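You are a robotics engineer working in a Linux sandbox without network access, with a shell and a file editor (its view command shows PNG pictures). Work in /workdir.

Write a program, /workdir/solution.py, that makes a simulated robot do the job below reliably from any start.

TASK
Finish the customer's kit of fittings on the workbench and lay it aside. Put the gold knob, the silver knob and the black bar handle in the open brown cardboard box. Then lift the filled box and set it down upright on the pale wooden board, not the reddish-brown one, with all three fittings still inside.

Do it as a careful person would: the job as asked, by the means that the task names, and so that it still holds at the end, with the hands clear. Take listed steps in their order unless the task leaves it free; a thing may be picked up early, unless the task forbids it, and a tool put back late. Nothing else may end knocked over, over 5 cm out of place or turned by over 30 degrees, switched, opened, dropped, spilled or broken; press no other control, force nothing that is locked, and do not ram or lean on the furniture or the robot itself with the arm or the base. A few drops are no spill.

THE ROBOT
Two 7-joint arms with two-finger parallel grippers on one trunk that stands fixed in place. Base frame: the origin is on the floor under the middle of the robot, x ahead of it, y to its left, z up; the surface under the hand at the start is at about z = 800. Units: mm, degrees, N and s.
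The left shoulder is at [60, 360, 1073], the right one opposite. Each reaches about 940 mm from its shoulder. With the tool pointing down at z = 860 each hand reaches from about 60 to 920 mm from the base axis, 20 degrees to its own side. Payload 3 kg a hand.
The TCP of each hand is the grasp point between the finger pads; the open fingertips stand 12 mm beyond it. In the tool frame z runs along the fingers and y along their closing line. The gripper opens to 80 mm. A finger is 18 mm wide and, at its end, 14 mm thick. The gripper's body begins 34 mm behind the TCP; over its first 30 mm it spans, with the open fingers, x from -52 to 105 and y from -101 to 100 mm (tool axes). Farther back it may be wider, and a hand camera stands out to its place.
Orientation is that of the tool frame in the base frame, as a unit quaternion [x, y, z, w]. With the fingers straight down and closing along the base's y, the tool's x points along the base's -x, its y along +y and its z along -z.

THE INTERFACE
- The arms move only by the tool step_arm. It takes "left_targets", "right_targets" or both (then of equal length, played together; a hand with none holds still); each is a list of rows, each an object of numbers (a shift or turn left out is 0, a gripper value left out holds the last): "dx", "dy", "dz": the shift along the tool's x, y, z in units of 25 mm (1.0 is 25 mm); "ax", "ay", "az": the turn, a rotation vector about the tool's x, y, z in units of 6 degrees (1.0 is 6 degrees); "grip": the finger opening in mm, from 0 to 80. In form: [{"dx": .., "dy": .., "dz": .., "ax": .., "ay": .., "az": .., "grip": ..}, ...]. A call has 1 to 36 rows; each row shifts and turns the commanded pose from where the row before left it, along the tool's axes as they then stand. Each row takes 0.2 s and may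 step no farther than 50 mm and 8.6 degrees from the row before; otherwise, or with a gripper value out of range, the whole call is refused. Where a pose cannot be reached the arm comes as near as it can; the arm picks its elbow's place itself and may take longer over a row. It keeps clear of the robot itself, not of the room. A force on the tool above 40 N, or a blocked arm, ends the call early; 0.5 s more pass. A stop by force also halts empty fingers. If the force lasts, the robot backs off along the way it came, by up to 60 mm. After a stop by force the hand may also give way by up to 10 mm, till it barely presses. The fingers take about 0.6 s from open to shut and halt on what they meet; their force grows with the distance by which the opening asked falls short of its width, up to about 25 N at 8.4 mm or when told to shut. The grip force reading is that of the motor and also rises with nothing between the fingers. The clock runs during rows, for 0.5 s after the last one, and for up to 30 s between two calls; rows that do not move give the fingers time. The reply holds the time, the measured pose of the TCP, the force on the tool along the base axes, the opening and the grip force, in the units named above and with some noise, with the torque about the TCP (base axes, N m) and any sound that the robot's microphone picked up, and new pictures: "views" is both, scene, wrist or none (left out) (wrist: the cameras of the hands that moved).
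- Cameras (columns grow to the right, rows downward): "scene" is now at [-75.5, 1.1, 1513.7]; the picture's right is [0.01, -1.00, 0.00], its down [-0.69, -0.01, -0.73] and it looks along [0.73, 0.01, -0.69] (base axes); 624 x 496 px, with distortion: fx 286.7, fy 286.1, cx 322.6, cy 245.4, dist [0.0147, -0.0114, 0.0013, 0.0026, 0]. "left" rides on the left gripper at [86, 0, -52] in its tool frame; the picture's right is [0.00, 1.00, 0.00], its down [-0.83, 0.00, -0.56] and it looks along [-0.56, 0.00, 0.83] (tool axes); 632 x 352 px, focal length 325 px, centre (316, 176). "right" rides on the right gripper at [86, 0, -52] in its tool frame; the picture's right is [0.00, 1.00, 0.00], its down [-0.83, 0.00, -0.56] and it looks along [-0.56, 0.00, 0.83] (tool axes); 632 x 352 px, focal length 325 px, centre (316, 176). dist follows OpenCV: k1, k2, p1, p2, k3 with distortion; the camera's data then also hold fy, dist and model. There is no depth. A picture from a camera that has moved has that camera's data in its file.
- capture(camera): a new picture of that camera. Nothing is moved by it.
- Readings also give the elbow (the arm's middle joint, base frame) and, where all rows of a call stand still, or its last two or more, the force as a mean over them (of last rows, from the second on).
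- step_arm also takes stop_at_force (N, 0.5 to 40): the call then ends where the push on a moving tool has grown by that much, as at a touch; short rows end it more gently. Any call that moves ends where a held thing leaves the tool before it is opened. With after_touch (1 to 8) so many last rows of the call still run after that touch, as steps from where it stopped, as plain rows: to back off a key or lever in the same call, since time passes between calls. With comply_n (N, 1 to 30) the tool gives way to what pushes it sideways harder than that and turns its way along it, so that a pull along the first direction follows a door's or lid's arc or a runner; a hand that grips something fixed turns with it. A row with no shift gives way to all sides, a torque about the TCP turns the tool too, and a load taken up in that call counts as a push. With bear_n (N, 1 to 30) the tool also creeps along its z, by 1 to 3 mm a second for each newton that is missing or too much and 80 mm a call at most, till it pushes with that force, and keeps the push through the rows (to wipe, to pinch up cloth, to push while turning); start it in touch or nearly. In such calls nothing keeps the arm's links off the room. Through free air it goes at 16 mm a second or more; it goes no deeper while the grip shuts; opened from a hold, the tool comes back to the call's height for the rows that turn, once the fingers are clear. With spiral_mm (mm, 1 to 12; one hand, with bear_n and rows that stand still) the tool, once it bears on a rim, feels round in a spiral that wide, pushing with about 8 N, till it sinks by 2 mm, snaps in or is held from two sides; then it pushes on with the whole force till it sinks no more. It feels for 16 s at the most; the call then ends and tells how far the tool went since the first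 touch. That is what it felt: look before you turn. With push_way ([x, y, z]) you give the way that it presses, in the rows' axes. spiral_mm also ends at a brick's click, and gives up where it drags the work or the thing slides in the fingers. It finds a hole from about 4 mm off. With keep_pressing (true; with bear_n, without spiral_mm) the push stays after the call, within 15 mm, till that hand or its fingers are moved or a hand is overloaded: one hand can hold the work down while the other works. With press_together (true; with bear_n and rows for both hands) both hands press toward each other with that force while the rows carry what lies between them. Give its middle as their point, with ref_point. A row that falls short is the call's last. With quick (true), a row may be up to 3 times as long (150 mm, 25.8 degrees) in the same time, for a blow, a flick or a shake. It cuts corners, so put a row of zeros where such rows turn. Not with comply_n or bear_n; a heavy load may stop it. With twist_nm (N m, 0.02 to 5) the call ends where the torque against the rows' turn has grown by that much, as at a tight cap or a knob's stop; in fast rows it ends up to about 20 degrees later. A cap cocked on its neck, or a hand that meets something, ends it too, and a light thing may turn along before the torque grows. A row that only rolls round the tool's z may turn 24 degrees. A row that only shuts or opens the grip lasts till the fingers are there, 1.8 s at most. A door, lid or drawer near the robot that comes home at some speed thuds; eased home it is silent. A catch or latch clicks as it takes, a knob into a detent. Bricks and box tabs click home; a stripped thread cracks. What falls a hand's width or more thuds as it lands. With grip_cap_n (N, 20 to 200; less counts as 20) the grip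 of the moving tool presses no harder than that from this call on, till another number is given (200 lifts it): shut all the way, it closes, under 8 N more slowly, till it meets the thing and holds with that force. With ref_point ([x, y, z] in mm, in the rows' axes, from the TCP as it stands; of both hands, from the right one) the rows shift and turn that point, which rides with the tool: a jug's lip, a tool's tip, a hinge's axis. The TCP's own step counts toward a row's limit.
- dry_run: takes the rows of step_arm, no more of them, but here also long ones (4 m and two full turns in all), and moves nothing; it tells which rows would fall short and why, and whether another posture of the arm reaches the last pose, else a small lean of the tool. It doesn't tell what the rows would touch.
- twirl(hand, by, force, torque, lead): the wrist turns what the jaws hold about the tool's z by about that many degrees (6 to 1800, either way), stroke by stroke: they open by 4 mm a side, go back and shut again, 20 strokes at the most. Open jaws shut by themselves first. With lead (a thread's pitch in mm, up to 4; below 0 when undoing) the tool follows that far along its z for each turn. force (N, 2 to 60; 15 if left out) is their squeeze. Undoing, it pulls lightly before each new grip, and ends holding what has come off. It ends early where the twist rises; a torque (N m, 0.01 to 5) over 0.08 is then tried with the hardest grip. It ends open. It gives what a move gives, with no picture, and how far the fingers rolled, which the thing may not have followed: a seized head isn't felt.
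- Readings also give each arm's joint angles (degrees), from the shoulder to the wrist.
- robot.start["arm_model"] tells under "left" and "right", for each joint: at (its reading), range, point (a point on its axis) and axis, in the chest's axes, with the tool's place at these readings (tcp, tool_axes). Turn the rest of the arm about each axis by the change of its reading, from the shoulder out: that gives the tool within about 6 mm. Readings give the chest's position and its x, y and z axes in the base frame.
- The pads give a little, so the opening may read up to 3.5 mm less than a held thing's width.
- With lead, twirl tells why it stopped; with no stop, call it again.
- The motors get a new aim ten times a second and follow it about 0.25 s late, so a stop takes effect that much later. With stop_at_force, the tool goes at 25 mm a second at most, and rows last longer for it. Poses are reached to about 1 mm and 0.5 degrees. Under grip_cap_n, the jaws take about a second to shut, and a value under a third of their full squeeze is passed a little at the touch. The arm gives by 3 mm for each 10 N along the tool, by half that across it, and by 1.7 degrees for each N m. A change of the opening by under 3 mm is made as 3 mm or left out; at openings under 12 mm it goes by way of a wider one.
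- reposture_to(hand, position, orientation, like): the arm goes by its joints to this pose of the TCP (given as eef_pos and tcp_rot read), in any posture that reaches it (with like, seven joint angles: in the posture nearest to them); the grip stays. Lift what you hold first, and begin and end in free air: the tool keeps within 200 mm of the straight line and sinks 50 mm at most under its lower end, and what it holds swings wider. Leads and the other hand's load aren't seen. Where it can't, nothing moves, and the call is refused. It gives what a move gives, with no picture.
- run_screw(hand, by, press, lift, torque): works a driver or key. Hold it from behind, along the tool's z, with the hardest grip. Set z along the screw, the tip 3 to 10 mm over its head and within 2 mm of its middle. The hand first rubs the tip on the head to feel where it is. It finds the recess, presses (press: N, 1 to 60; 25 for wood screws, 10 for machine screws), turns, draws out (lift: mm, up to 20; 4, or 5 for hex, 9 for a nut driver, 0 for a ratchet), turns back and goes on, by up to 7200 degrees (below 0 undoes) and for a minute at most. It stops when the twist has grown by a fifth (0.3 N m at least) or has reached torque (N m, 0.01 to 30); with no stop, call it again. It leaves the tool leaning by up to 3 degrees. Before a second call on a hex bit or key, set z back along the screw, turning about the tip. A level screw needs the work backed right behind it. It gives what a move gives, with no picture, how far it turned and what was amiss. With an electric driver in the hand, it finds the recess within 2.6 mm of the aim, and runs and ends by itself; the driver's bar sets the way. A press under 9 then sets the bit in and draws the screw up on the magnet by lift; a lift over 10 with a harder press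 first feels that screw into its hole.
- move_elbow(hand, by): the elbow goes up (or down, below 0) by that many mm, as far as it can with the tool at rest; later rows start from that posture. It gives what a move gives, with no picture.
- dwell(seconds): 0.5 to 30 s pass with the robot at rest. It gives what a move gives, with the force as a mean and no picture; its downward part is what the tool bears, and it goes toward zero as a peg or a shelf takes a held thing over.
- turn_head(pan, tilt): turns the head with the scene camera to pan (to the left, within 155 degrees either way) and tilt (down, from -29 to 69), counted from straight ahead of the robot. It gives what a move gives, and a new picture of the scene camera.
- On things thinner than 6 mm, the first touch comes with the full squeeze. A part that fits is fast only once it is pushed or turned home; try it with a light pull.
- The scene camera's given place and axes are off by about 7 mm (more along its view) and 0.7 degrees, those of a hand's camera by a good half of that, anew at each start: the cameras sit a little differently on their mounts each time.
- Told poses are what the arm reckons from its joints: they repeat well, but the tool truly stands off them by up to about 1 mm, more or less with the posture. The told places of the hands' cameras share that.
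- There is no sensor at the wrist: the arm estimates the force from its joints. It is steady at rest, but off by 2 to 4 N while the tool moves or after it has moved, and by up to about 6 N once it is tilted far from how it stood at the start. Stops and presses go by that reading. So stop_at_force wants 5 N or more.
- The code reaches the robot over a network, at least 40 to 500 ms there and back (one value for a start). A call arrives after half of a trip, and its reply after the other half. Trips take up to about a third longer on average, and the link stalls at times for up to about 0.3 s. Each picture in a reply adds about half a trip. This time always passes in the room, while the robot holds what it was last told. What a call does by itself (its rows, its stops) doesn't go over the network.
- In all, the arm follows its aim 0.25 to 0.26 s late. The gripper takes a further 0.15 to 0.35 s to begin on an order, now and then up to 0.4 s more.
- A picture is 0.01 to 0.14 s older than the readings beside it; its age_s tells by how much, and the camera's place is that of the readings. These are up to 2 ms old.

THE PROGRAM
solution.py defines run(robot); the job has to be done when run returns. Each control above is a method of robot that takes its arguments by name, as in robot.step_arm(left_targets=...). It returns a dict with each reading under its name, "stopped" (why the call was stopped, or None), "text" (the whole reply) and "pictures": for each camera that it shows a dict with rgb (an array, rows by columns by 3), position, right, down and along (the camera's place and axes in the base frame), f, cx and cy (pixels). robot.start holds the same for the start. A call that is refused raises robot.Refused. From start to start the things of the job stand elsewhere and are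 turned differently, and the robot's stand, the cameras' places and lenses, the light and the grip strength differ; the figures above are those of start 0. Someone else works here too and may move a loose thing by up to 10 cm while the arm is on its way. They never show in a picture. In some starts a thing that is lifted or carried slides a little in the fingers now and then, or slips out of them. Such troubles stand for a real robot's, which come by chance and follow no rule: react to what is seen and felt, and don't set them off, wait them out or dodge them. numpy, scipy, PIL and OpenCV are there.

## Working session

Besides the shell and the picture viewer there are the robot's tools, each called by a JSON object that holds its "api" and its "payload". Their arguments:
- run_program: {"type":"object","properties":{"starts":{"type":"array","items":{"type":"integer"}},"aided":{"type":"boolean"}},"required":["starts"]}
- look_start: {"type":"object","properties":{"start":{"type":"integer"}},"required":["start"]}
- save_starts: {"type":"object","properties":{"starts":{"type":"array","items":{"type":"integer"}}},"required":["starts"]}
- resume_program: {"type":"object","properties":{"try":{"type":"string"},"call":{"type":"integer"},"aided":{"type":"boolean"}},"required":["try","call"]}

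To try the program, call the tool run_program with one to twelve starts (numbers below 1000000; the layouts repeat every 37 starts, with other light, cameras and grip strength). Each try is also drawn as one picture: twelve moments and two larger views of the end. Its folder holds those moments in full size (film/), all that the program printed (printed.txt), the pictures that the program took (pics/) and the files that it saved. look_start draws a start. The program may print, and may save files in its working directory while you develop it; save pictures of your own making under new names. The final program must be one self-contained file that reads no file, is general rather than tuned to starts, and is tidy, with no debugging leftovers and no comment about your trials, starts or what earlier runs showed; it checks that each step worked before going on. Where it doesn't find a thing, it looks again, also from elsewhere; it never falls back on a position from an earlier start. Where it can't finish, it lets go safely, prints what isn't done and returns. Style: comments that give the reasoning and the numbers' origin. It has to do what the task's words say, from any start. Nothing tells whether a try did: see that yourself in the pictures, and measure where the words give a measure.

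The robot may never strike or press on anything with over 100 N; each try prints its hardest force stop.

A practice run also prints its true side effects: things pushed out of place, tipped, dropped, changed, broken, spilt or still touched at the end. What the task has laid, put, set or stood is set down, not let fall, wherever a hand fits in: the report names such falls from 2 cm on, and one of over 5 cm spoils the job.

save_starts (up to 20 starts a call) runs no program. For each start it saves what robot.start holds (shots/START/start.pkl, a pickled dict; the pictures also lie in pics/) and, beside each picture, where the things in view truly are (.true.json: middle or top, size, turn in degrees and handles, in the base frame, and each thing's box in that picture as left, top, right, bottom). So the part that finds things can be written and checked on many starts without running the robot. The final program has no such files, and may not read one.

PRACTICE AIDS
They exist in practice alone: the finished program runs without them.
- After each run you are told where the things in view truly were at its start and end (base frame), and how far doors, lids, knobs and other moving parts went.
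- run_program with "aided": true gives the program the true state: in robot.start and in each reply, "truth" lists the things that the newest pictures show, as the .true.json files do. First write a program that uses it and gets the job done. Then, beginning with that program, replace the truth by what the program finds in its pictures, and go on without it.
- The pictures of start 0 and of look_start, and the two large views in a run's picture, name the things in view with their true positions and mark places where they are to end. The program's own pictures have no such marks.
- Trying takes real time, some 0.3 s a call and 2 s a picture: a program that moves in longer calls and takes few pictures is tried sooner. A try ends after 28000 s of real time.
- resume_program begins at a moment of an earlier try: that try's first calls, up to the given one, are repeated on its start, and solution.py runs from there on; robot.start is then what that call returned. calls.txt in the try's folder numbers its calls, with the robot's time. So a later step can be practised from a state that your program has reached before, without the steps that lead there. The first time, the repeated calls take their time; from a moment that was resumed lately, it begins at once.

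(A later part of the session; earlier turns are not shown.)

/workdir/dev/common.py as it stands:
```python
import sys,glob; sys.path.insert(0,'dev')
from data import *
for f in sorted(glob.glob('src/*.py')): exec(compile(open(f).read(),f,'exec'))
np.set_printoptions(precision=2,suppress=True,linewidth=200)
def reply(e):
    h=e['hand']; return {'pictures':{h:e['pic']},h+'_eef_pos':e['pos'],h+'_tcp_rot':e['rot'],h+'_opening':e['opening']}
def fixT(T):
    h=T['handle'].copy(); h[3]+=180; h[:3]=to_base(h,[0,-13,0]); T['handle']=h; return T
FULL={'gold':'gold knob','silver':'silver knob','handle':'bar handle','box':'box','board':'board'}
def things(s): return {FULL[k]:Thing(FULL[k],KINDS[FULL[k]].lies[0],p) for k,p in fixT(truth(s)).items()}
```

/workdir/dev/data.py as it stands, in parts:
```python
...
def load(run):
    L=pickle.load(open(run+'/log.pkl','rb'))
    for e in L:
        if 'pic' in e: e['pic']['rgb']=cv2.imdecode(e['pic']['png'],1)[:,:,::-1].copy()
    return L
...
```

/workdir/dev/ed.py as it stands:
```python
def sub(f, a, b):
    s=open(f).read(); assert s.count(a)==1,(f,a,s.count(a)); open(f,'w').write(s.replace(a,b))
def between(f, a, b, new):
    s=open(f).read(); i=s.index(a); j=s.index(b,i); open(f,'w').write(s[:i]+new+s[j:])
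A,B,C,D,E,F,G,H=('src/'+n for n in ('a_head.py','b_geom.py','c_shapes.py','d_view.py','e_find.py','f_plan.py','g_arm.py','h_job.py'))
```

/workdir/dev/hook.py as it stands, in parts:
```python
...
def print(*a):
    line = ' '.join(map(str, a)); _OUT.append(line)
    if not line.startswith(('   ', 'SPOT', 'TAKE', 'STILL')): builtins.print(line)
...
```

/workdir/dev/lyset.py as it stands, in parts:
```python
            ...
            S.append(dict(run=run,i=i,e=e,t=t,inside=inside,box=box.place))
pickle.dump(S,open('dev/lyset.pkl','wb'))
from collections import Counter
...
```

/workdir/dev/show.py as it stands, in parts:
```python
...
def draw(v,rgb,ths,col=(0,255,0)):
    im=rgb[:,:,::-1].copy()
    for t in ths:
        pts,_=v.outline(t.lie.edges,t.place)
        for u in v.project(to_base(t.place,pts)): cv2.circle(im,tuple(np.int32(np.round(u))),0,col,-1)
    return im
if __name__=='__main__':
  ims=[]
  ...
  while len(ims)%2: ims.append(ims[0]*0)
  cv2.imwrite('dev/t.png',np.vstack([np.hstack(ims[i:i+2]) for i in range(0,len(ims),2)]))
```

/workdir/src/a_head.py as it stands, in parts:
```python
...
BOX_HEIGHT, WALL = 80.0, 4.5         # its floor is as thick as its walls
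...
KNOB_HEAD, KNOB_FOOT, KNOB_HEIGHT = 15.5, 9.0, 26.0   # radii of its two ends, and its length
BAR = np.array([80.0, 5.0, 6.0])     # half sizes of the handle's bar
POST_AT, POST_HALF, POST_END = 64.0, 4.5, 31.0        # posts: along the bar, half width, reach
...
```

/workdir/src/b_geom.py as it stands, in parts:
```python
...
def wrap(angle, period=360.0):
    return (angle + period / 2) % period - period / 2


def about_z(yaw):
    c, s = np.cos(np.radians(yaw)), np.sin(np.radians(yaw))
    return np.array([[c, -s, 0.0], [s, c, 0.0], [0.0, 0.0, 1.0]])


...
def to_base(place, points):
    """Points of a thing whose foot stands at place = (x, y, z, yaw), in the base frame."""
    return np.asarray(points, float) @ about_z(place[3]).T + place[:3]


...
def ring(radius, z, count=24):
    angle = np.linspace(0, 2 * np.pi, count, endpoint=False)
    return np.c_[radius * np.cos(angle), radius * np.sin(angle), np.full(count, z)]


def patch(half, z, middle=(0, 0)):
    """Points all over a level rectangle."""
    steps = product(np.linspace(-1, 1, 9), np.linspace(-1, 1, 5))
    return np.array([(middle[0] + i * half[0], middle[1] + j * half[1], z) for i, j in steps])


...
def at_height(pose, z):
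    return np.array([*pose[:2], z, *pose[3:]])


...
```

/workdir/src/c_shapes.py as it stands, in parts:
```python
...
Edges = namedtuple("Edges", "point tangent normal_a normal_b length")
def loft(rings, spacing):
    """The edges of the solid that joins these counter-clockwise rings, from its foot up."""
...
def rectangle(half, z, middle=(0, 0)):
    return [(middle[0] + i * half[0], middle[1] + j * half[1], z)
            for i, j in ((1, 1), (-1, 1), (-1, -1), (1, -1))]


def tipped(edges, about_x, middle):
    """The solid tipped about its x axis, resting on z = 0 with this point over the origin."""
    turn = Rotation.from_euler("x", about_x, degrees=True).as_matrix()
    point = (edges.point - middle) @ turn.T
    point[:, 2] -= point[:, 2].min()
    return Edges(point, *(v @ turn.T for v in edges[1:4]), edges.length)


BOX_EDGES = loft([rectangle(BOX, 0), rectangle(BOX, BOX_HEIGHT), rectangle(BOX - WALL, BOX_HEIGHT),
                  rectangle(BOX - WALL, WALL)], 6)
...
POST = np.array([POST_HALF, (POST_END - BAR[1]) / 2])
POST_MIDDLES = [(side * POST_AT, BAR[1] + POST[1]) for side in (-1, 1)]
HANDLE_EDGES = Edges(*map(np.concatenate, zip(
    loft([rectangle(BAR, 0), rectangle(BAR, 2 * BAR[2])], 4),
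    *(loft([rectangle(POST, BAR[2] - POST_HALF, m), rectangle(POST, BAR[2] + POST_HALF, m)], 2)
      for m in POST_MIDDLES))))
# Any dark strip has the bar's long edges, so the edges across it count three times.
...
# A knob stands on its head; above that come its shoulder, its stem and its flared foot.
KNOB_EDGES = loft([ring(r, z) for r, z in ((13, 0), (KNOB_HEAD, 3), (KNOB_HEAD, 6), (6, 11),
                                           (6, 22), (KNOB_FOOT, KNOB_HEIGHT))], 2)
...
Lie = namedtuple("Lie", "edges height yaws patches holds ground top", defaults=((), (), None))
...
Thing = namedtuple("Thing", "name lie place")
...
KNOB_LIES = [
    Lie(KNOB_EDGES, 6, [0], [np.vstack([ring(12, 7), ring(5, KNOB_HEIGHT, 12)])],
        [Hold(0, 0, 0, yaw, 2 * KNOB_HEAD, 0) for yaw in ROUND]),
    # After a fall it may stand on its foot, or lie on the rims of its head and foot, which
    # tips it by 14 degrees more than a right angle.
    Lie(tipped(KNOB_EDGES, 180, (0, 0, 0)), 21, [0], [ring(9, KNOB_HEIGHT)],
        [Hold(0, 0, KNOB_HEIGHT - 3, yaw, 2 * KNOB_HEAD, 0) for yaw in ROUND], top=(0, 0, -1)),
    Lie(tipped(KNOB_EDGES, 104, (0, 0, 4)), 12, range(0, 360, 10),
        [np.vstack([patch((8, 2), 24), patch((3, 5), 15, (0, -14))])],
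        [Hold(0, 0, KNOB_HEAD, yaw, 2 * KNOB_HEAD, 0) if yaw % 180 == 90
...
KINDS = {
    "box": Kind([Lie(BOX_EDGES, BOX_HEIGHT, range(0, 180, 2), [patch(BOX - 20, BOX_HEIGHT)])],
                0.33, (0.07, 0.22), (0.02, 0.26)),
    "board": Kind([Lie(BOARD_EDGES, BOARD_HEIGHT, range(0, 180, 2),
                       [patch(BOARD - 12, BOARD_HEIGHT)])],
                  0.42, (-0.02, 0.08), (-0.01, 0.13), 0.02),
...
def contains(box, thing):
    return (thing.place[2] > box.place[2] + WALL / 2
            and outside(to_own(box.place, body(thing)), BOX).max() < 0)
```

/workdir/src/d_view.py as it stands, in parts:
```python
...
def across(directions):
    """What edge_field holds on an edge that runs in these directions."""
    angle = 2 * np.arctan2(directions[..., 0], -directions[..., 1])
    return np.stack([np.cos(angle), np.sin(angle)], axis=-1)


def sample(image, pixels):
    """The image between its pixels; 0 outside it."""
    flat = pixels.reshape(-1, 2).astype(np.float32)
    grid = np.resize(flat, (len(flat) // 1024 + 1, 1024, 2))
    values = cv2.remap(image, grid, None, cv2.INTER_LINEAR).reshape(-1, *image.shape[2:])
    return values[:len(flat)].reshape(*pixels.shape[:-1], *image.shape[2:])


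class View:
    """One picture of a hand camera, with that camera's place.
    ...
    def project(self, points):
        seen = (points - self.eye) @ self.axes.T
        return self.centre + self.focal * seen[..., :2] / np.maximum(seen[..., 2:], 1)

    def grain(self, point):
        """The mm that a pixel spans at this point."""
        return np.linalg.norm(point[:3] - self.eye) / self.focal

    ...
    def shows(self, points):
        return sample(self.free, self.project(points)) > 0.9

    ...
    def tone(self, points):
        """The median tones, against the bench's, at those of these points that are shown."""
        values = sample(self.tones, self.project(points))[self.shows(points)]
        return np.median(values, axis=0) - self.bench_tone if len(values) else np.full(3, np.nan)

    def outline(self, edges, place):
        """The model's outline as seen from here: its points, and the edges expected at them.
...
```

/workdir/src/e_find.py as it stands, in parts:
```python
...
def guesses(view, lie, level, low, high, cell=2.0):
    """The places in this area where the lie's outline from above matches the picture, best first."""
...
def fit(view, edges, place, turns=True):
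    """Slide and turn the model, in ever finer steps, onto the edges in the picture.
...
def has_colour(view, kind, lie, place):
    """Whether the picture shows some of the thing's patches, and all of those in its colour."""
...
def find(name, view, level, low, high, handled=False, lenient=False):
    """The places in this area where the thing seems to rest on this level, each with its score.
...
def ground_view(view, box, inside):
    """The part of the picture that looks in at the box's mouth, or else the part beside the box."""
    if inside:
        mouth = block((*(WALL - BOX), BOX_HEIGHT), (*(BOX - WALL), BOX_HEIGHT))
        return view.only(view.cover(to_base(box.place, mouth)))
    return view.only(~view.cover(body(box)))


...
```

```bash
cd /workdir && cat > dev/lytrue.py <<'EOF'
from show import *
S=pickle.load(open('dev/lyset.pkl','rb'))
from collections import defaultdict
G=defaultdict(list)
for s in S: G[(s['run'],tuple(s['t']['centre']),s['t']['yaw'])].append(s)
out=[]; lie=KNOB_LIES[2]; ims=[]
for k,ss in G.items():
    # distinct camera poses only
    seen=[];keep=[]
    for s in ss:
        p=np.r_[s['e']['pos'],np.array(s['e']['rot'])*100]
        if all(np.linalg.norm(p-q)>8 for q in seen): seen.append(p); keep.append(s)
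    keep=keep[:7]
    V=[View(reply(s['e']),s['e']['hand'],s['e']['mount'],s['e']['bench']) for s in keep]
    c=np.array(k[1]); z=c[2]-12; z={812:800,816:804.5,828:816.5}[int(c[2])]
    sc=[]
    for yaw in range(0,360,8):
        p=np.array([*(c+about_z(yaw)@[0,8.7,0])[:2],z,yaw]); r=[fit(v,lie.edges,p) for v in V]
        ok=[m*(np.linalg.norm(q[:2]-p[:2])<4) for q,m,s in r]
        sc.append((np.mean(ok),yaw,p))
    sc.sort(key=lambda x:-x[0]); p=sc[0][2]
    col='gold' if np.median([v.tone(to_base(p,lie.patches[0]))[2] for v in V])>0 else 'silver'
    print(k,len(keep),col,[(round(a,2),b) for a,b,_ in sc[:3]])
    for s in keep: out.append(dict(s,place=p,name=col+' knob'))
    v,s=min(zip(V,keep),key=lambda x:x[0].grain(c)); u=v.project(c); Sx=4;R=32
    M=np.float32([[Sx,0,Sx*(R-u[0])],[0,Sx,Sx*(R-u[1])]]); im=cv2.warpAffine(s['e']['pic']['rgb'][:,:,::-1],M,(2*R*Sx,2*R*Sx),flags=cv2.INTER_CUBIC)
    for q in v.project(to_base(p,v.outline(lie.edges,p)[0])): cv2.circle(im,tuple(np.int32(np.round(Sx*(q-u+R)))),0,(0,0,255),-1)
    ims.append(im)
pickle.dump(out,open('dev/lytrue.pkl','wb')); print(len(out))
while len(ims)%6: ims.append(ims[0]*0)
cv2.imwrite('dev/t.png',np.vstack([np.hstack(ims[i:i+6]) for i in range(0,len(ims),6)]))
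EOF
python3 dev/lytrue.py
```

```text
('runs/019_start30', (492.0, 299.0, 812.0), 73.0) 3 gold [(np.float64(0.66), 64), (np.float64(0.66), 56), (np.float64(0.66), 72)]
('runs/019_start31', (701.0, 16.0, 816.0), 55.0) 6 silver [(np.float64(0.43), 40), (np.float64(0.43), 72), (np.float64(0.43), 56)]
('runs/020_start31', (701.0, 16.0, 816.0), 55.0) 5 silver [(np.float64(0.51), 48), (np.float64(0.51), 64), (np.float64(0.5), 56)]
('runs/020_start31', (891.0, -359.0, 828.0), 34.0) 3 silver [(np.float64(0.4), 40), (np.float64(0.4), 48), (np.float64(0.33), 288)]
('runs/021_start30', (492.0, 299.0, 812.0), 73.0) 3 gold [(np.float64(0.69), 72), (np.float64(0.69), 64), (np.float64(0.69), 80)]
('runs/022_start30', (492.0, 299.0, 812.0), 73.0) 2 gold [(np.float64(0.71), 80), (np.float64(0.71), 72), (np.float64(0.71), 64)]
('runs/022_start30', (591.0, -50.0, 816.0), 0.0) 2 gold [(np.float64(0.63), 0), (np.float64(0.63), 352), (np.float64(0.63), 344)]
('runs/022_start30', (632.0, -347.0, 828.0), -42.0) 3 gold [(np.float64(0.59), 312), (np.float64(0.59), 304), (np.float64(0.59), 296)]
('runs/023_start30', (492.0, 299.0, 812.0), 73.0) 2 gold [(np.float64(0.72), 80), (np.float64(0.72), 64), (np.float64(0.72), 88)]
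('runs/024_start35', (576.0, 43.0, 816.0), -48.0) 7 silver [(np.float64(0.45), 152), (np.float64(0.4), 128), (np.float64(0.4), 136)]
('runs/024_start35', (560.0, 126.0, 816.0), -108.0) 1 silver [(np.float64(0.32), 80), (np.float64(0.32), 72), (np.float64(0.32), 64)]
('runs/024_start35', (580.0, 106.0, 816.0), -107.0) 1 silver [(np.float64(0.32), 88), (np.float64(0.32), 64), (np.float64(0.32), 80)]
('runs/024_start36', (648.0, 11.0, 816.0), -44.0) 7 silver [(np.float64(0.45), 336), (np.float64(0.45), 344), (np.float64(0.39), 328)]
('runs/024_start42', (604.0, -48.0, 812.0), -123.0) 1 silver [(np.float64(0.42), 224), (np.float64(0.42), 248), (np.float64(0.42), 232)]
('runs/025_start35', (652.0, 45.0, 816.0), -94.0) 3 silver [(np.float64(0.4), 136), (np.float64(0.36), 104), (np.float64(0.27), 112)]
('runs/025_start35', (669.0, -112.0, 812.0), 151.0) 7 silver [(np.float64(0.34), 120), (np.float64(0.34), 128), (np.float64(0.31), 104)]
('runs/025_start36', (537.0, 12.0, 816.0), -34.0) 7 silver [(np.float64(0.41), 352), (np.float64(0.41), 344), (np.float64(0.4), 336)]
('runs/025_start42', (683.0, -86.0, 812.0), -35.0) 2 silver [(np.float64(0.4), 160), (np.float64(0.4), 168), (np.float64(0.31), 128)]
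('runs/025_start42', (684.0, -90.0, 812.0), -40.0) 2 silver [(np.float64(0.42), 168), (np.float64(0.42), 144), (np.float64(0.42), 152)]
('runs/025_start42', (738.0, -179.0, 812.0), -99.0) 2 silver [(np.float64(0.41), 96), (np.float64(0.41), 104), (np.float64(0.41), 80)]
('runs/025_start42', (763.0, -214.0, 812.0), -136.0) 2 silver [(np.float64(0.42), 72), (np.float64(0.42), 88), (np.float64(0.42), 96)]
('runs/025_start42', (790.0, -213.0, 812.0), -24.0) 3 silver [(np.float64(0.41), 120), (np.float64(0.41), 112), (np.float64(0.41), 104)]
('runs/025_start42', (737.0, -230.0, 812.0), -41.0) 7 silver [(np.float64(0.39), 96), (np.float64(0.38), 104), (np.float64(0.34), 88)]
('runs/025_start43', (537.0, 386.0, 812.0), -150.0) 3 gold [(np.float64(0.74), 16), (np.float64(0.74), 24), (np.float64(0.73), 32)]
84
```

View /workdir/dev/t.png

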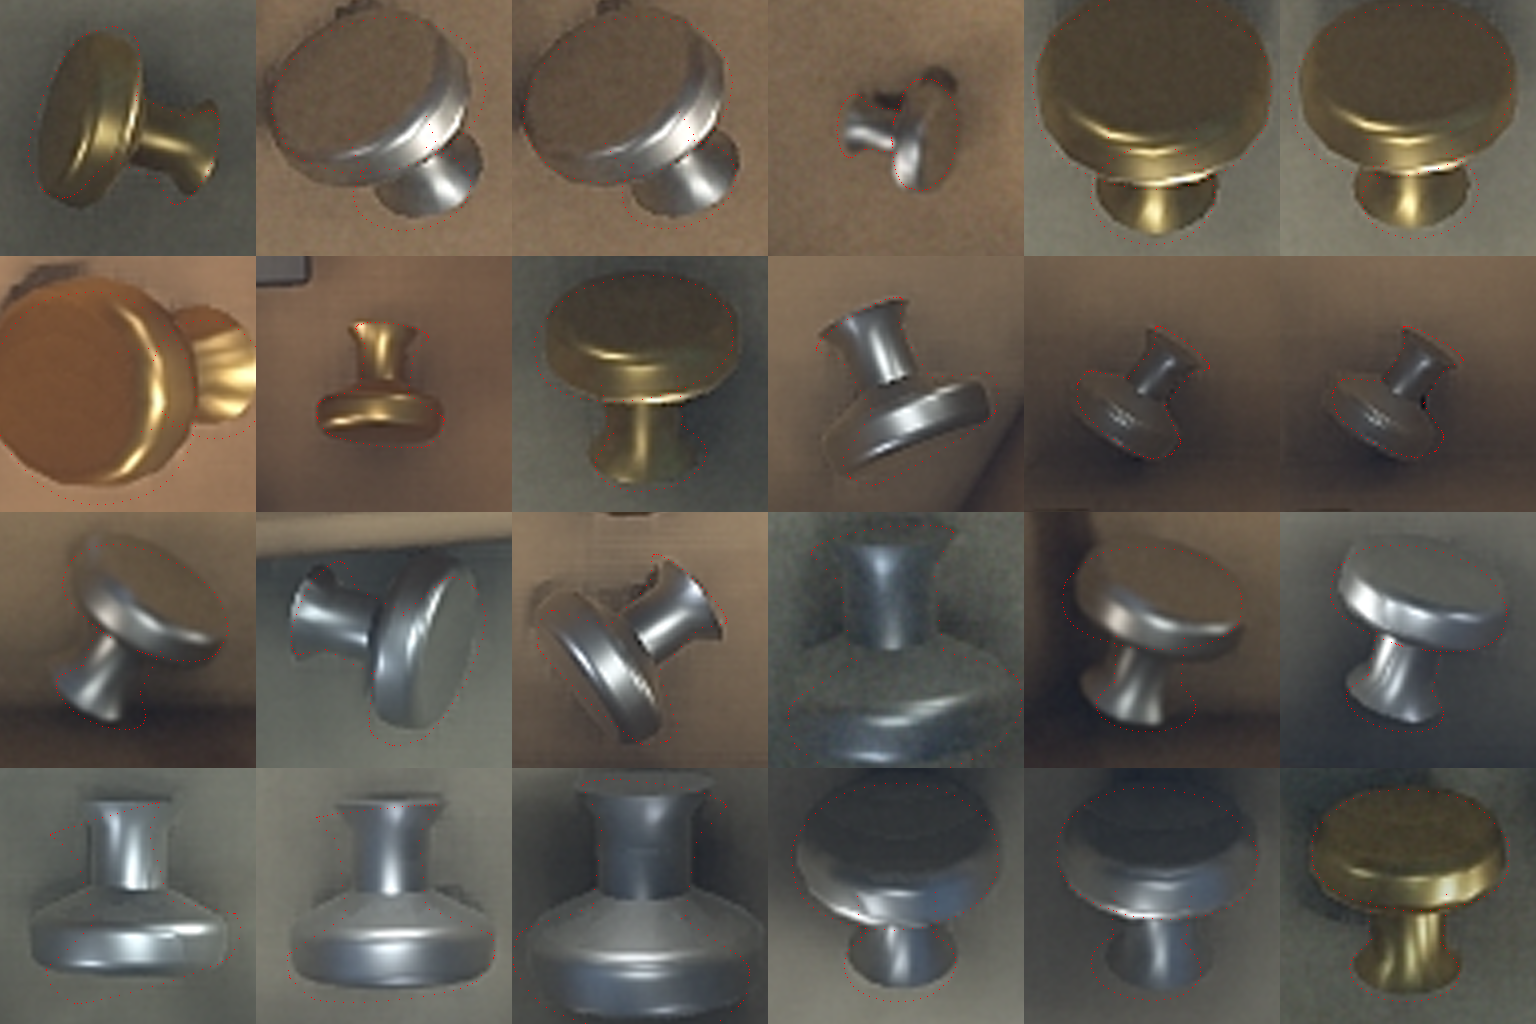

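```bash
cd /workdir && cat > dev/lyfit.py <<'EOF'
from show import *
S=pickle.load(open('dev/lytrue.pkl','rb'))
from collections import defaultdict
old=KNOB_LIES[2]
G=defaultdict(list)
for s in S:
    e=s['e']; s['v']=View(reply(e),e['hand'],e['mount'],e['bench']); G[(s['run'],tuple(s['t']['centre']))].append(s)
for ss in G.values():
    r=[fit(s['v'],old.edges,s['place']) for s in ss]; y0=ss[0]['place'][3]
    yaw=y0+np.median([wrap(p[3]-y0) for p,m,_ in r]); c=np.array(ss[0]['t']['centre'])
    for s in ss: s['place']=np.array([*(c+about_z(yaw)@[0,8.7,0])[:2],s['place'][2],yaw])
def gloss(w_stem,w_band,zs=(1.5,4.5,7),stem=(-40,0,40),band=60):
    rows=[]
    for a in np.radians(stem):
        n=np.array([np.sin(a),np.cos(a),0])
        rows+=[(6*n+[0,0,z],[0,0,1],n,[0,-1,0],w_stem*2) for z in range(15,24,2)]
    for a in np.radians(np.arange(-band,band+1,10)):
        n=np.array([np.sin(a),np.cos(a),0])
        rows+=[(15.5*n+[0,0,z],[n[1],-n[0],0],n,[0,-1,0],w_band*2.7) for z in zs]
    return Edges(*(np.array(v,float) for v in zip(*rows)))
def model(*a,**k):
    return tipped(Edges(*map(np.concatenate,zip(KNOB_EDGES,gloss(*a,**k)))),104,(0,0,4))
def test(edges):
    R=[]
    for s in S:
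        v=s['v']; p=s['place']; c=to_base(p,[0,-8.7,0]); q,m,_=fit(v,edges,p)
        wrong=0
        for d in range(50,311,26):
            g=np.array([*(c+about_z(p[3]+d)@[0,8.7,0])[:2],p[2],p[3]+d]); q2,m2,_=fit(v,edges,g)
            if abs(wrap(q2[3]-p[3]))>35: wrong=max(wrong,m2)
        R.append((m,wrong,np.linalg.norm((q-p)[:2]),abs(wrap(q[3]-p[3])),s['name'][0]=='s'))
    R=np.array(R); Rs=R[R[:,4]>0]
    print('silver: match pct',np.percentile(Rs[:,0],[0,10,50]),'wrong',np.percentile(Rs[:,1],[50,90,100]),'margin',np.percentile(Rs[:,0]-Rs[:,1],[0,10,50]),'err',np.percentile(Rs[:,2],[50,90]),np.percentile(Rs[:,3],[50,90]),'gold',np.percentile(R[R[:,4]==0,0],[0,50]))
if __name__=='__main__':
    test(old.edges)
    for a,k in [((1,1),{}),((1,.5),{}),((1,.5),dict(zs=(1,7))),((1,.5),dict(zs=(1,7.5),stem=(-25,25))),((1,.7),dict(zs=(0.5,3),stem=(-25,25))),((1,.7),dict(zs=(2,),stem=(-25,25)))]:
        print(a,k); test(model(*a,**k))
EOF
time python3 dev/lyfit.py
```

```text
silver: match pct [0.25 0.32 0.41] wrong [0.32 0.38 0.45] margin [-0.09  0.01  0.09] err [1.72 3.22] [1.58 7.11] gold [0.49 0.7 ]
(1, 1) {}
silver: match pct [0.22 0.27 0.34] wrong [0.26 0.29 0.39] margin [-0.03  0.    0.08] err [1.94 3.41] [ 2.53 12.15] gold [0.39 0.5 ]
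(1, 0.5) {}
silver: match pct [0.25 0.29 0.37] wrong [0.27 0.3  0.37] margin [-0.02  0.04  0.1 ] err [1.84 3.02] [1.97 9.63] gold [0.41 0.55]
(1, 0.5) {'zs': (1, 7)}
silver: match pct [0.26 0.32 0.41] wrong [0.28 0.31 0.36] margin [-0.03  0.05  0.14] err [1.83 2.62] [1.72 7.01] gold [0.47 0.59]
(1, 0.5) {'zs': (1, 7.5), 'stem': (-25, 25)}
silver: match pct [0.28 0.31 0.42] wrong [0.27 0.32 0.37] margin [-0.01  0.06  0.15] err [1.81 2.8 ] [1.52 5.09] gold [0.5  0.64]
(1, 0.7) {'zs': (0.5, 3), 'stem': (-25, 25)}
silver: match pct [0.24 0.28 0.37] wrong [0.26 0.32 0.4 ] margin [-0.09  0.01  0.1 ] err [2.01 3.39] [ 1.51 10.44] gold [0.45 0.53]
(1, 0.7) {'zs': (2,), 'stem': (-25, 25)}
silver: match pct [0.26 0.29 0.4 ] wrong [0.28 0.32 0.38] margin [-0.05  0.03  0.12] err [1.87 2.71] [1.68 8.8 ] gold [0.48 0.6 ]
real	0m34.581s
user	0m34.268s
sys	0m0.508s
```

```bash
cd /workdir && cat > dev/lyfit2.py <<'EOF'
from lyfit import *
E=model(1,.5,zs=(1,7.5),stem=(-25,25))
for s in S: s['p']=fit(s['v'],E,s['place'])[0]
turn=Rotation.from_euler('x',104,degrees=True).as_matrix()
lift=-((KNOB_EDGES.point-(0,0,4))@turn.T)[:,2].min()
def lay(P): return (np.array(P,float)-(0,0,4))@turn.T+[0,0,lift]
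def resp(P,T,sel='s'):
    out=[]
    for s in S:
        if s['name'][0]!=sel: continue
        v,p=s['v'],s['p']; pts=to_base(p,lay(P)); px=v.project(pts); sp=v.project(pts+np.array(T)@turn.T@about_z(p[3]).T)-px
        out.append((sample(v.field,px)*across(sp)).sum(axis=1).mean())
    return np.percentile(out,[10,50])
def col(P):
    out=[]
    for s in S:
        if s['name'][0]!='s': continue
        v,p=s['v'],s['p']; out.append(v.tone(to_base(p,lay(P)))[2]-v.tone(to_base(p,old.ground[0]))[2])
    return np.percentile(out,[50,90,100])
a=np.radians(np.arange(-50,51,10))
for r,z in [(11,0),(12,0),(13,0),(14,.5),(15,1.5),(15.5,2.5),(15.5,4),(15.5,5.5),(15.5,6.5),(15.5,7.5),(15.5,8.5),(15.5,9.5)]:
    P=np.c_[r*np.sin(a),r*np.cos(a),a*0+z]
    print(r,z,resp(P,np.c_[np.cos(a),-np.sin(a),a*0]),col(P))
z=np.arange(16,24)
for d in (0,10,20,30,40,55,70):
    P=np.vstack([np.c_[z*0+6*np.sin(np.radians(k)),z*0+6*np.cos(np.radians(k)),z] for k in (d,-d)])
    print('stem',d,resp(P,np.tile([0,0,1],(len(P),1))),col(P))
EOF
time python3 dev/lyfit2.py
```

```text
11 0 [0.34 0.53] [-0.09 -0.02  0.08]
12 0 [0.41 0.59] [-0.1  -0.04  0.05]
13 0 [0.41 0.57] [-0.12 -0.05  0.02]
14 0.5 [0.32 0.49] [-0.15 -0.08  0.01]
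15 1.5 [0.08 0.28] [-0.18 -0.11  0.03]
15.5 2.5 [-0.25  0.01] [-0.18 -0.1   0.03]
15.5 4 [-0.38 -0.13] [-0.17 -0.09  0.04]
15.5 5.5 [-0.13  0.1 ] [-0.15 -0.09  0.02]
15.5 6.5 [0.07 0.35] [-0.13 -0.07  0.03]
15.5 7.5 [0.23 0.43] [-0.1  -0.05  0.01]
15.5 8.5 [0.09 0.29] [-0.08 -0.04 -0.01]
15.5 9.5 [-0.14  0.04] [-0.07 -0.03  0.01]
stem 0 [0.01 0.16] [-0.19 -0.11 -0.01]
stem 10 [0.22 0.5 ] [-0.2  -0.12 -0.03]
stem 20 [0.31 0.62] [-0.2  -0.14 -0.04]
stem 30 [0.27 0.56] [-0.19 -0.13 -0.04]
stem 40 [0.22 0.48] [-0.17 -0.11 -0.03]
stem 55 [0.14 0.48] [-0.12 -0.08 -0.01]
stem 70 [0.16 0.43] [-0.1  -0.06 -0.  ]
real	0m3.671s
user	0m3.279s
sys	0m0.508s
```

```bash
cd /workdir && cat > dev/lyfit3.py <<'EOF'
from lyfit import *
import time
def glints(w):
    rows=[]
    for a in np.radians([-25,25]):
        n=np.array([np.sin(a),np.cos(a),0])
        rows+=[(6*n+[0,0,z],[0,0,1],n,[0,-1,0],w[0]*2) for z in range(15,24,2)]
    for a in np.radians(np.arange(-60,61,10)):
        n=np.array([np.sin(a),np.cos(a),0])
        rows+=[(r*n+[0,0,z],[n[1],-n[0],0],n,[0,-1,0],k*2.5) for r,z,k in ((12.5,0,w[1]),(15.5,7.5,w[2]))]
    return Edges(*(np.array(v,float) for v in zip(*rows)))
def mk(w,prof=None):
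    K=KNOB_EDGES if prof is None else loft([ring(r,z) for r,z in prof],2)
    return tipped(Edges(*map(np.concatenate,zip(K,glints(w)))),104,(0,0,4))
P2=((13,0),(15.5,2),(15.5,7.5),(6,13),(6,22),(9,26))
def det(lie):
    K=KINDS['silver knob'].lies; K[2]=lie; R=[]; t0=time.time()
    for s in S:
        if s['name'][0]!='s': continue
        box=Thing('box',KINDS['box'].lies[0],s['box']); w=ground_view(s['v'],box,s['inside']); p=s['place']
        F=find(s['name'],w,p[2],p[:2]-125,p[:2]+125,True,True)
        if s['inside']: F=[f for f in F if contains(box._replace(place=at_height(box.place,p[2]-WALL)),f[1])]
        if not F: R.append('-'); continue
        sc,t=max(F,key=lambda x:x[0])
        R.append('ok' if t.lie is lie and np.linalg.norm((t.place-p)[:2])<6 and abs(wrap(t.place[3]-p[3]))<20 else 'near' if np.linalg.norm((t.place-p)[:2])<30 else 'far')
    from collections import Counter
    print(Counter(R),round(time.time()-t0)); return R
if __name__=='__main__':
    det(old)
    for w,prof in [((1.5,1,1),None),((2,1.5,1),None),((2,1.5,1),P2),((3,2,1.5),P2)]:
        E=mk(w,prof); print(w,prof is not None); test(E)
        for h in (12,18,22): det(old._replace(edges=E,height=h))
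EOF
time python3 dev/lyfit3.py
```

```text
Counter({'ok': 51, '-': 11, 'far': 3, 'near': 1}) 9
(1.5, 1, 1) False
silver: match pct [0.33 0.36 0.45] wrong [0.27 0.32 0.38] margin [0.02 0.09 0.19] err [1.65 2.71] [1.55 4.21] gold [0.45 0.61]
Counter({'ok': 53, 'far': 7, '-': 6}) 9
Counter({'ok': 56, 'far': 7, '-': 3}) 9
Counter({'ok': 55, 'far': 7, '-': 4}) 9
(2, 1.5, 1) False
silver: match pct [0.34 0.38 0.46] wrong [0.27 0.33 0.39] margin [0.   0.1  0.19] err [1.65 2.45] [1.52 3.94] gold [0.42 0.59]
Counter({'ok': 51, '-': 8, 'far': 7}) 9
Counter({'ok': 55, 'far': 7, '-': 4}) 9
Counter({'ok': 55, 'far': 7, '-': 4}) 9
(2, 1.5, 1) True
silver: match pct [0.34 0.42 0.49] wrong [0.28 0.33 0.38] margin [0.01 0.12 0.22] err [1.87 2.5 ] [1.69 4.5 ] gold [0.42 0.65]
Counter({'ok': 53, 'far': 8, '-': 5}) 9
Counter({'ok': 54, 'far': 7, '-': 5}) 9
Counter({'ok': 53, 'far': 7, '-': 6}) 9
(3, 2, 1.5) True
silver: match pct [0.33 0.43 0.51] wrong [0.28 0.34 0.38] margin [0.   0.11 0.24] err [1.87 2.62] [1.77 5.21] gold [0.38 0.62]
Counter({'ok': 51, 'far': 9, '-': 6}) 9
Counter({'ok': 53, 'far': 7, '-': 6}) 9
Counter({'ok': 53, 'far': 8, '-': 5}) 9
real	2m19.459s
user	2m19.030s
sys	0m0.494s
```

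```bash
cd /workdir && cat > dev/lyfit4.py <<'EOF'
from lyfit3 import *
lie=old._replace(edges=mk((2,1.5,1),P2),height=18); K=KINDS['silver knob']; K.lies[2]=lie; ims=[]
for s in S:
    if s['name'][0]!='s': continue
    box=Thing('box',KINDS['box'].lies[0],s['box']); w=ground_view(s['v'],box,s['inside']); p=s['place']
    F=find(s['name'],w,p[2],p[:2]-125,p[:2]+125,True,True)
    if s['inside']: F=[f for f in F if contains(box._replace(place=at_height(box.place,p[2]-WALL)),f[1])]
    sc,t=max(F,key=lambda x:x[0]) if F else (0,None)
    if t and t.lie is lie and np.linalg.norm((t.place-p)[:2])<6 and abs(wrap(t.place[3]-p[3]))<20: continue
    q,m,sh=fit(w,lie.edges,p); G=guesses(w,lie,p[2],p[:2]-125,p[:2]+125)
    rk=[i for i,g in enumerate(G) if np.linalg.norm((g-q)[:2])<7]
    print(s['run'][5:],s['i'],f"grain {w.grain(p):.2f} true m {m:.2f} sh {sh:.2f} col",has_colour(w,K,lie,q),w.tone(to_base(q,lie.patches[0])),'rank',[(i,round(wrap(G[i][3]-q[3]))) for i in rk],'| got',t and (round(sc,2),[k for k,l in enumerate(K.lies) if l is t.lie],(t.place-p).round()))
    ims.append(draw(w,s['e']['pic']['rgb'],[t] if t else [],(0,0,255)))
ims=ims[:12]
while len(ims)%3: ims.append(ims[0]*0)
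cv2.imwrite('dev/t.png',np.vstack([np.hstack(ims[i:i+3]) for i in range(0,len(ims),3)]))
EOF
time python3 dev/lyfit4.py
```

```text
020_start31 11 grain 0.72 true m 0.45 sh 1.00 col False [-0.31  0.02 -0.06] rank [(1, -4), (2, 6)] | got None
020_start31 16 grain 1.23 true m 0.49 sh 1.00 col True [-0.04 -0.05 -0.16] rank [(0, -11)] | got (np.float64(0.39), [2], array([-91., -37.,   0., 229.]))
020_start31 17 grain 1.20 true m 0.51 sh 1.00 col True [-0.15 -0.04 -0.14] rank [(0, -11)] | got (np.float64(0.37), [2], array([-91., -36.,   0., 229.]))
020_start31 19 grain 1.22 true m 0.49 sh 1.00 col True [-0.05 -0.05 -0.15] rank [(0, -11)] | got (np.float64(0.37), [2], array([-91., -38.,   0., 229.]))
024_start35 199 grain 1.17 true m 0.43 sh 1.00 col True [-0.49  0.   -0.11] rank [] | got (np.float64(0.32), [2], array([110., -28.,   0., -53.]))
024_start35 209 grain 1.17 true m 0.40 sh 1.00 col True [-0.46  0.   -0.12] rank [(1, -3)] | got (np.float64(0.31), [2], array([107., -29.,   0., -49.]))
024_start36 36 grain 1.26 true m 0.46 sh 1.00 col True [-0.13 -0.01 -0.09] rank [(1, 3)] | got (np.float64(0.36), [2], array([-38.,  57.,   0., -65.]))
025_start36 15 grain 1.14 true m 0.34 sh 1.00 col False [-0.68 -0.02 -0.16] rank [(19, 73)] | got None
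025_start36 16 grain 0.76 true m 0.52 sh 1.00 col True [-0.24 -0.01 -0.11] rank [(7, -124)] | got None
025_start36 18 grain 1.32 true m 0.34 sh 1.00 col False [-0.33  0.02 -0.06] rank [(5, 3)] | got None
025_start36 35 grain 1.25 true m 0.38 sh 1.00 col True [-0.25 -0.   -0.09] rank [(16, 5)] | got (np.float64(0.37), [2], array([ 79.,   8.,   0., -72.]))
025_start42 47 grain 0.65 true m 0.44 sh 1.00 col True [-0.34 -0.06 -0.15] rank [(1, 21)] | got None
real	0m12.893s
user	0m12.578s
sys	0m0.488s
```

View /workdir/dev/t.png

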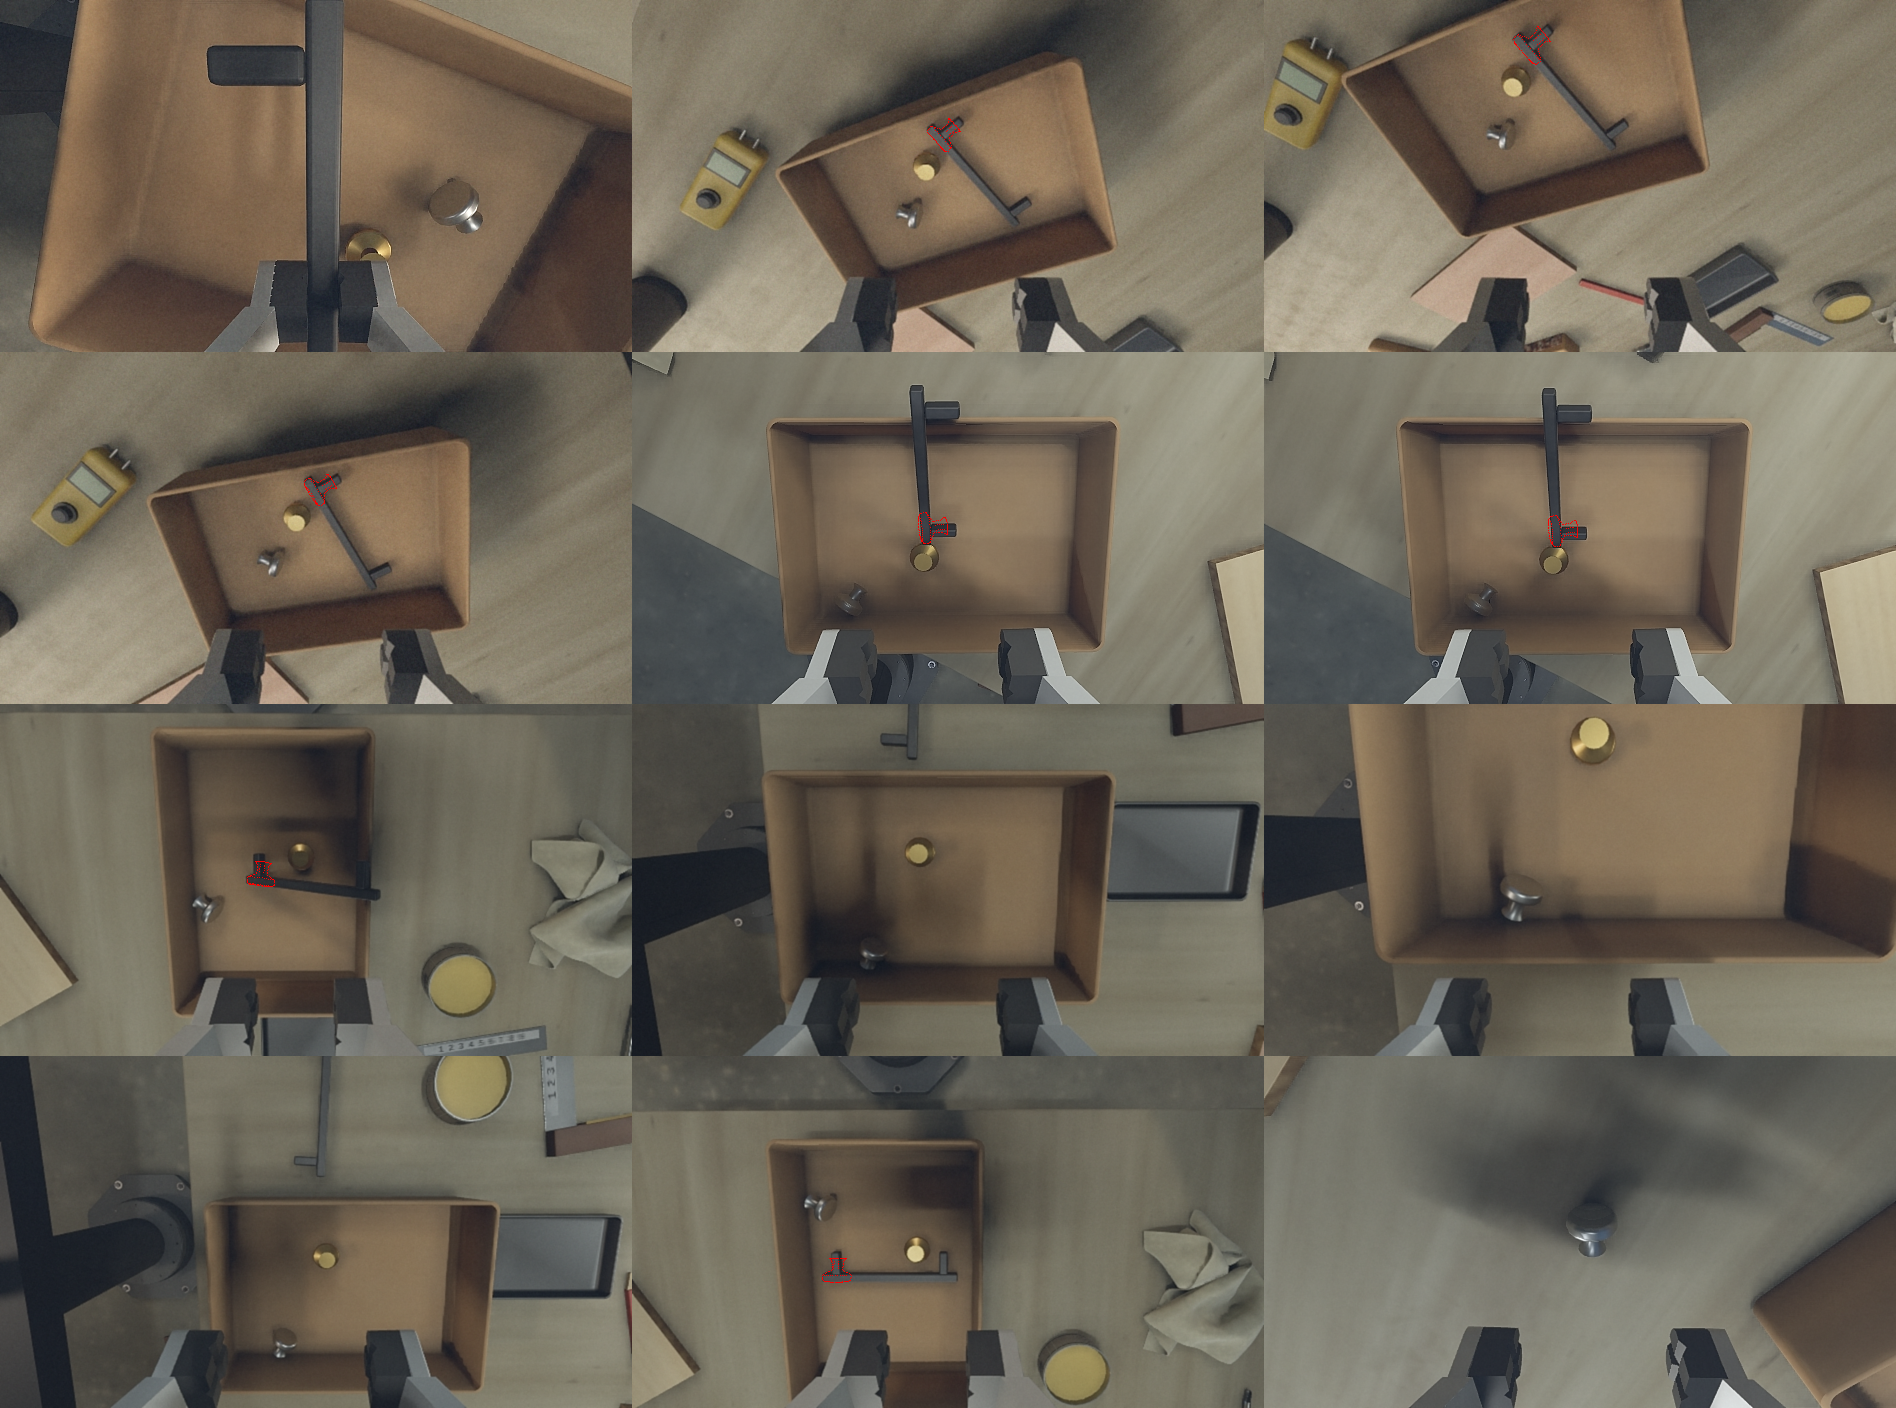

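```bash
cd /workdir && cat > dev/prof.py <<'EOF'
from show import *
P2=loft([ring(r,z) for r,z in ((13,0),(15.5,2),(15.5,7.5),(6,13),(6,22),(9,26))],2)
R=[]
for run in sorted(glob.glob('runs/019_*')):
    for e in load(run):
        if 'box' not in e['known']: continue
        v=None
        for t in e['truth'] or []:
            if 'knob' not in t['name'] or t['tilt']>5 or t['centre'][2]>832: continue
            v=v or View(reply(e),e['hand'],e['mount'],e['bench']); p=np.array([*t['centre'][:2],t['centre'][2]-13,0])
            box=Thing('box',KINDS['box'].lies[0],e['known']['box'][1]); w=ground_view(v,box,p[2]>802)
            if w.shows(p[:3]+ring(16,5)).mean()<.9: continue
            a,b=fit(w,KNOB_EDGES,p,False),fit(w,P2,p,False)
            R.append((a[1],b[1],np.linalg.norm((a[0]-p)[:2]),np.linalg.norm((b[0]-p)[:2])))
R=np.array(R); print(len(R)); print(np.percentile(R,[1,10,50,90],axis=0))
EOF
time python3 dev/prof.py
```

```text
316
[[0.47 0.48 0.22 0.04]
 [0.54 0.55 0.54 0.59]
 [0.67 0.69 1.27 1.32]
 [0.8  0.83 2.26 2.26]]
real	0m10.175s
user	0m10.106s
sys	0m0.243s
```

```bash
cd /workdir && cp -r src keep/src_025 && cat > dev/p.py <<'EOF'
from ed import *
between(C,"BOX_EDGES = loft","BOX_EDGES = loft",'''def joined(*parts):
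    return Edges(*map(np.concatenate, zip(*parts)))


def knob_glints():
    """The lines where a lying knob glints: along its stem, and round both rims of its head.

    Its flat faces mirror the ground and hide much of its outline, but these lines stay. They lie
    on its y side, which will be up; with normal_b pointing down, they count whenever in sight."""
    rows = []
    for angle in range(-60, 61, 10):
        out, onward = about_z(angle).T[1], about_z(angle).T[0]
        rows += [(radius * out + [0, 0, z], onward, out, (0, -1, 0), weight)
                 for radius, z, weight in ((12.5, 0, 3.8), (KNOB_HEAD, 7.5, 2.5))]
    for angle, z in product((-25, 25), range(15, 24, 2)):
        out = about_z(angle).T[1]
        rows.append((6 * out + [0, 0, z], (0, 0, 1), out, (0, -1, 0), 4))
    return Edges(*(np.array(column, float) for column in zip(*rows)))


''')
sub(C,'''HANDLE_EDGES = Edges(*map(np.concatenate, zip(
    loft([rectangle(BAR, 0), rectangle(BAR, 2 * BAR[2])], 4),
    *(loft([rectangle(POST, BAR[2] - POST_HALF, m), rectangle(POST, BAR[2] + POST_HALF, m)], 2)
      for m in POST_MIDDLES))))''','''HANDLE_EDGES = joined(
    loft([rectangle(BAR, 0), rectangle(BAR, 2 * BAR[2])], 4),
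    *(loft([rectangle(POST, BAR[2] - POST_HALF, m), rectangle(POST, BAR[2] + POST_HALF, m)], 2)
      for m in POST_MIDDLES))''')
sub(C,"((13, 0), (KNOB_HEAD, 3), (KNOB_HEAD, 6), (6, 11),","((13, 0), (KNOB_HEAD, 2), (KNOB_HEAD, 7.5), (6, 13),")
sub(C,'''    Lie(tipped(KNOB_EDGES, 104, (0, 0, 4)), 12, range(0, 360, 10),
        [np.vstack([patch((8, 2), 24), patch((3, 5), 15, (0, -14))])],''','''    Lie(tipped(joined(KNOB_EDGES, knob_glints()), 104, (0, 0, 4)), 18, range(0, 360, 10),
        [np.vstack([patch((6, 1.5), 30, (0, -3)), patch((3, 3), 18, (0, -16))])],''')
EOF
python3 dev/p.py && cat > dev/lyfit5.py <<'EOF'
from lyfit3 import *
lie=KNOB_LIES[2]; K=KINDS['silver knob']; test(lie.edges)
T=[]
for s in S:
    box=Thing('box',KINDS['box'].lies[0],s['box']); w=ground_view(s['v'],box,s['inside']); p=s['place']; K=KINDS[s['name']]
    F=find(s['name'],w,p[2],p[:2]-125,p[:2]+125,True,True)
    F=[f for f in F if np.linalg.norm((f[1].place-p)[:2])<35]
    sc,t=max(F,key=lambda x:x[0]) if F else (0,None)
    q,m,sh=fit(w,lie.edges,p)
    T.append((s['name'][0]=='s',*w.tone(to_base(q,lie.patches[0]))))
    if t and t.lie is lie and np.linalg.norm((t.place-p)[:2])<6 and abs(wrap(t.place[3]-p[3]))<20: continue
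    G=guesses(w,lie,p[2],p[:2]-125,p[:2]+125)
    rk=[i for i,g in enumerate(G) if np.linalg.norm((g-q)[:2])<7]
    print(s['run'][5:],s['i'],s['name'],f"grain {w.grain(p):.2f} true m {m:.2f} sh {sh:.2f} col",has_colour(w,K,lie,q),w.tone(to_base(q,lie.patches[0])),'rank',[(i,round(wrap(G[i][3]-q[3]))) for i in rk],'| got',t and (round(sc,2),[k for k,l in enumerate(K.lies) if l is t.lie],(t.place-p).round()))
T=np.array(T)
for k in (0,1): print(np.percentile(T[T[:,0]==k,1:],[0,10,50,90,100],axis=0).T)
EOF
python3 dev/lyfit5.py
```

```text
silver: match pct [0.34 0.43 0.49] wrong [0.27 0.33 0.38] margin [0.01 0.12 0.22] err [1.82 2.82] [0.93 2.42] gold [0.42 0.65]
021_start30 6 gold knob grain 0.57 true m 0.57 sh 1.00 col True [0.02 0.08 0.24] rank [(0, -3)] | got (np.float64(0.42), [0], array([  7.,  -2.,   0., -72.]))
022_start30 13 gold knob grain 0.74 true m 0.42 sh 1.00 col True [-0.32  0.12  0.25] rank [] | got (np.float64(0.24), [1], array([ 5., -0.,  0.,  0.]))
022_start30 16 gold knob grain 1.03 true m 0.69 sh 0.89 col True [-0.45  0.08  0.2 ] rank [(43, 3)] | got None
025_start36 15 silver knob grain 1.14 true m 0.34 sh 1.00 col False [-0.59 -0.05 -0.17] rank [(17, 62)] | got None
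025_start36 16 silver knob grain 0.76 true m 0.51 sh 1.00 col True [-0.03 -0.04 -0.14] rank [(8, -124)] | got None
025_start36 17 silver knob grain 1.20 true m 0.36 sh 1.00 col True [-0.2  -0.05 -0.14] rank [(22, 15)] | got None
025_start36 33 silver knob grain 1.25 true m 0.39 sh 1.00 col True [-0.04 -0.02 -0.13] rank [(7, 5)] | got None
025_start36 35 silver knob grain 1.25 true m 0.38 sh 1.00 col True [-0.06 -0.04 -0.13] rank [] | got None
025_start42 47 silver knob grain 0.65 true m 0.43 sh 1.00 col True [-0.02 -0.07 -0.18] rank [(1, 21)] | got None
[[-0.45 -0.36 -0.22 -0.01  0.02]
 [ 0.03  0.07  0.08  0.08  0.12]
 [ 0.15  0.2   0.23  0.25  0.28]]
[[-0.59 -0.28  0.    0.24  0.4 ]
 [-0.09 -0.07 -0.05 -0.04  0.  ]
 [-0.22 -0.18 -0.15 -0.13 -0.11]]
```

```bash
cd /workdir && cat > dev/lyfit6.py <<'EOF'
from lyfit3 import *
src=open('src/e_find.py').read()
lie0=KNOB_LIES[2]
for h,tol in ((18,7),(15,7),(20,12),(17,14),(22,9),(14,5)):
    g=dict(globals()); exec(src.replace('< 7))',f'< {tol}))'),g)
    lie=lie0._replace(height=h); R=[]
    for s in S:
        box=Thing('box',KINDS['box'].lies[0],s['box']); w=ground_view(s['v'],box,s['inside']); p=s['place']
        G=g['guesses'](w,lie,p[2],p[:2]-125,p[:2]+125); q=fit(w,lie.edges,p)[0]; K=KINDS[s['name']]
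        G=[x for r,x in enumerate(G) if r<2 or has_colour(w,K,lie,x)]
        rk=[i for i,x in enumerate(G) if np.linalg.norm((x-q)[:2])<8 and abs(wrap(x[3]-q[3]))<19]
        R.append((s['name'][0]=='s',rk[0] if rk else 99))
    R=np.array(R)
    print(h,tol,'silver',[(R[R[:,0]==1,1]<n).sum() for n in (1,6,12,100)],'gold',[(R[R[:,0]==0,1]<n).sum() for n in (1,6,12,100)])
EOF
python3 dev/lyfit6.py
```

```text
18 7 silver [np.int64(48), np.int64(59), np.int64(61), np.int64(66)] gold [np.int64(13), np.int64(16), np.int64(17), np.int64(18)]
15 7 silver [np.int64(49), np.int64(61), np.int64(62), np.int64(66)] gold [np.int64(12), np.int64(16), np.int64(17), np.int64(18)]
20 12 silver [np.int64(52), np.int64(63), np.int64(64), np.int64(66)] gold [np.int64(12), np.int64(17), np.int64(17), np.int64(18)]
17 14 silver [np.int64(44), np.int64(62), np.int64(62), np.int64(66)] gold [np.int64(13), np.int64(17), np.int64(17), np.int64(18)]
22 9 silver [np.int64(52), np.int64(63), np.int64(63), np.int64(66)] gold [np.int64(10), np.int64(18), np.int64(18), np.int64(18)]
14 5 silver [np.int64(47), np.int64(57), np.int64(61), np.int64(66)] gold [np.int64(13), np.int64(16), np.int64(17), np.int64(18)]
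```

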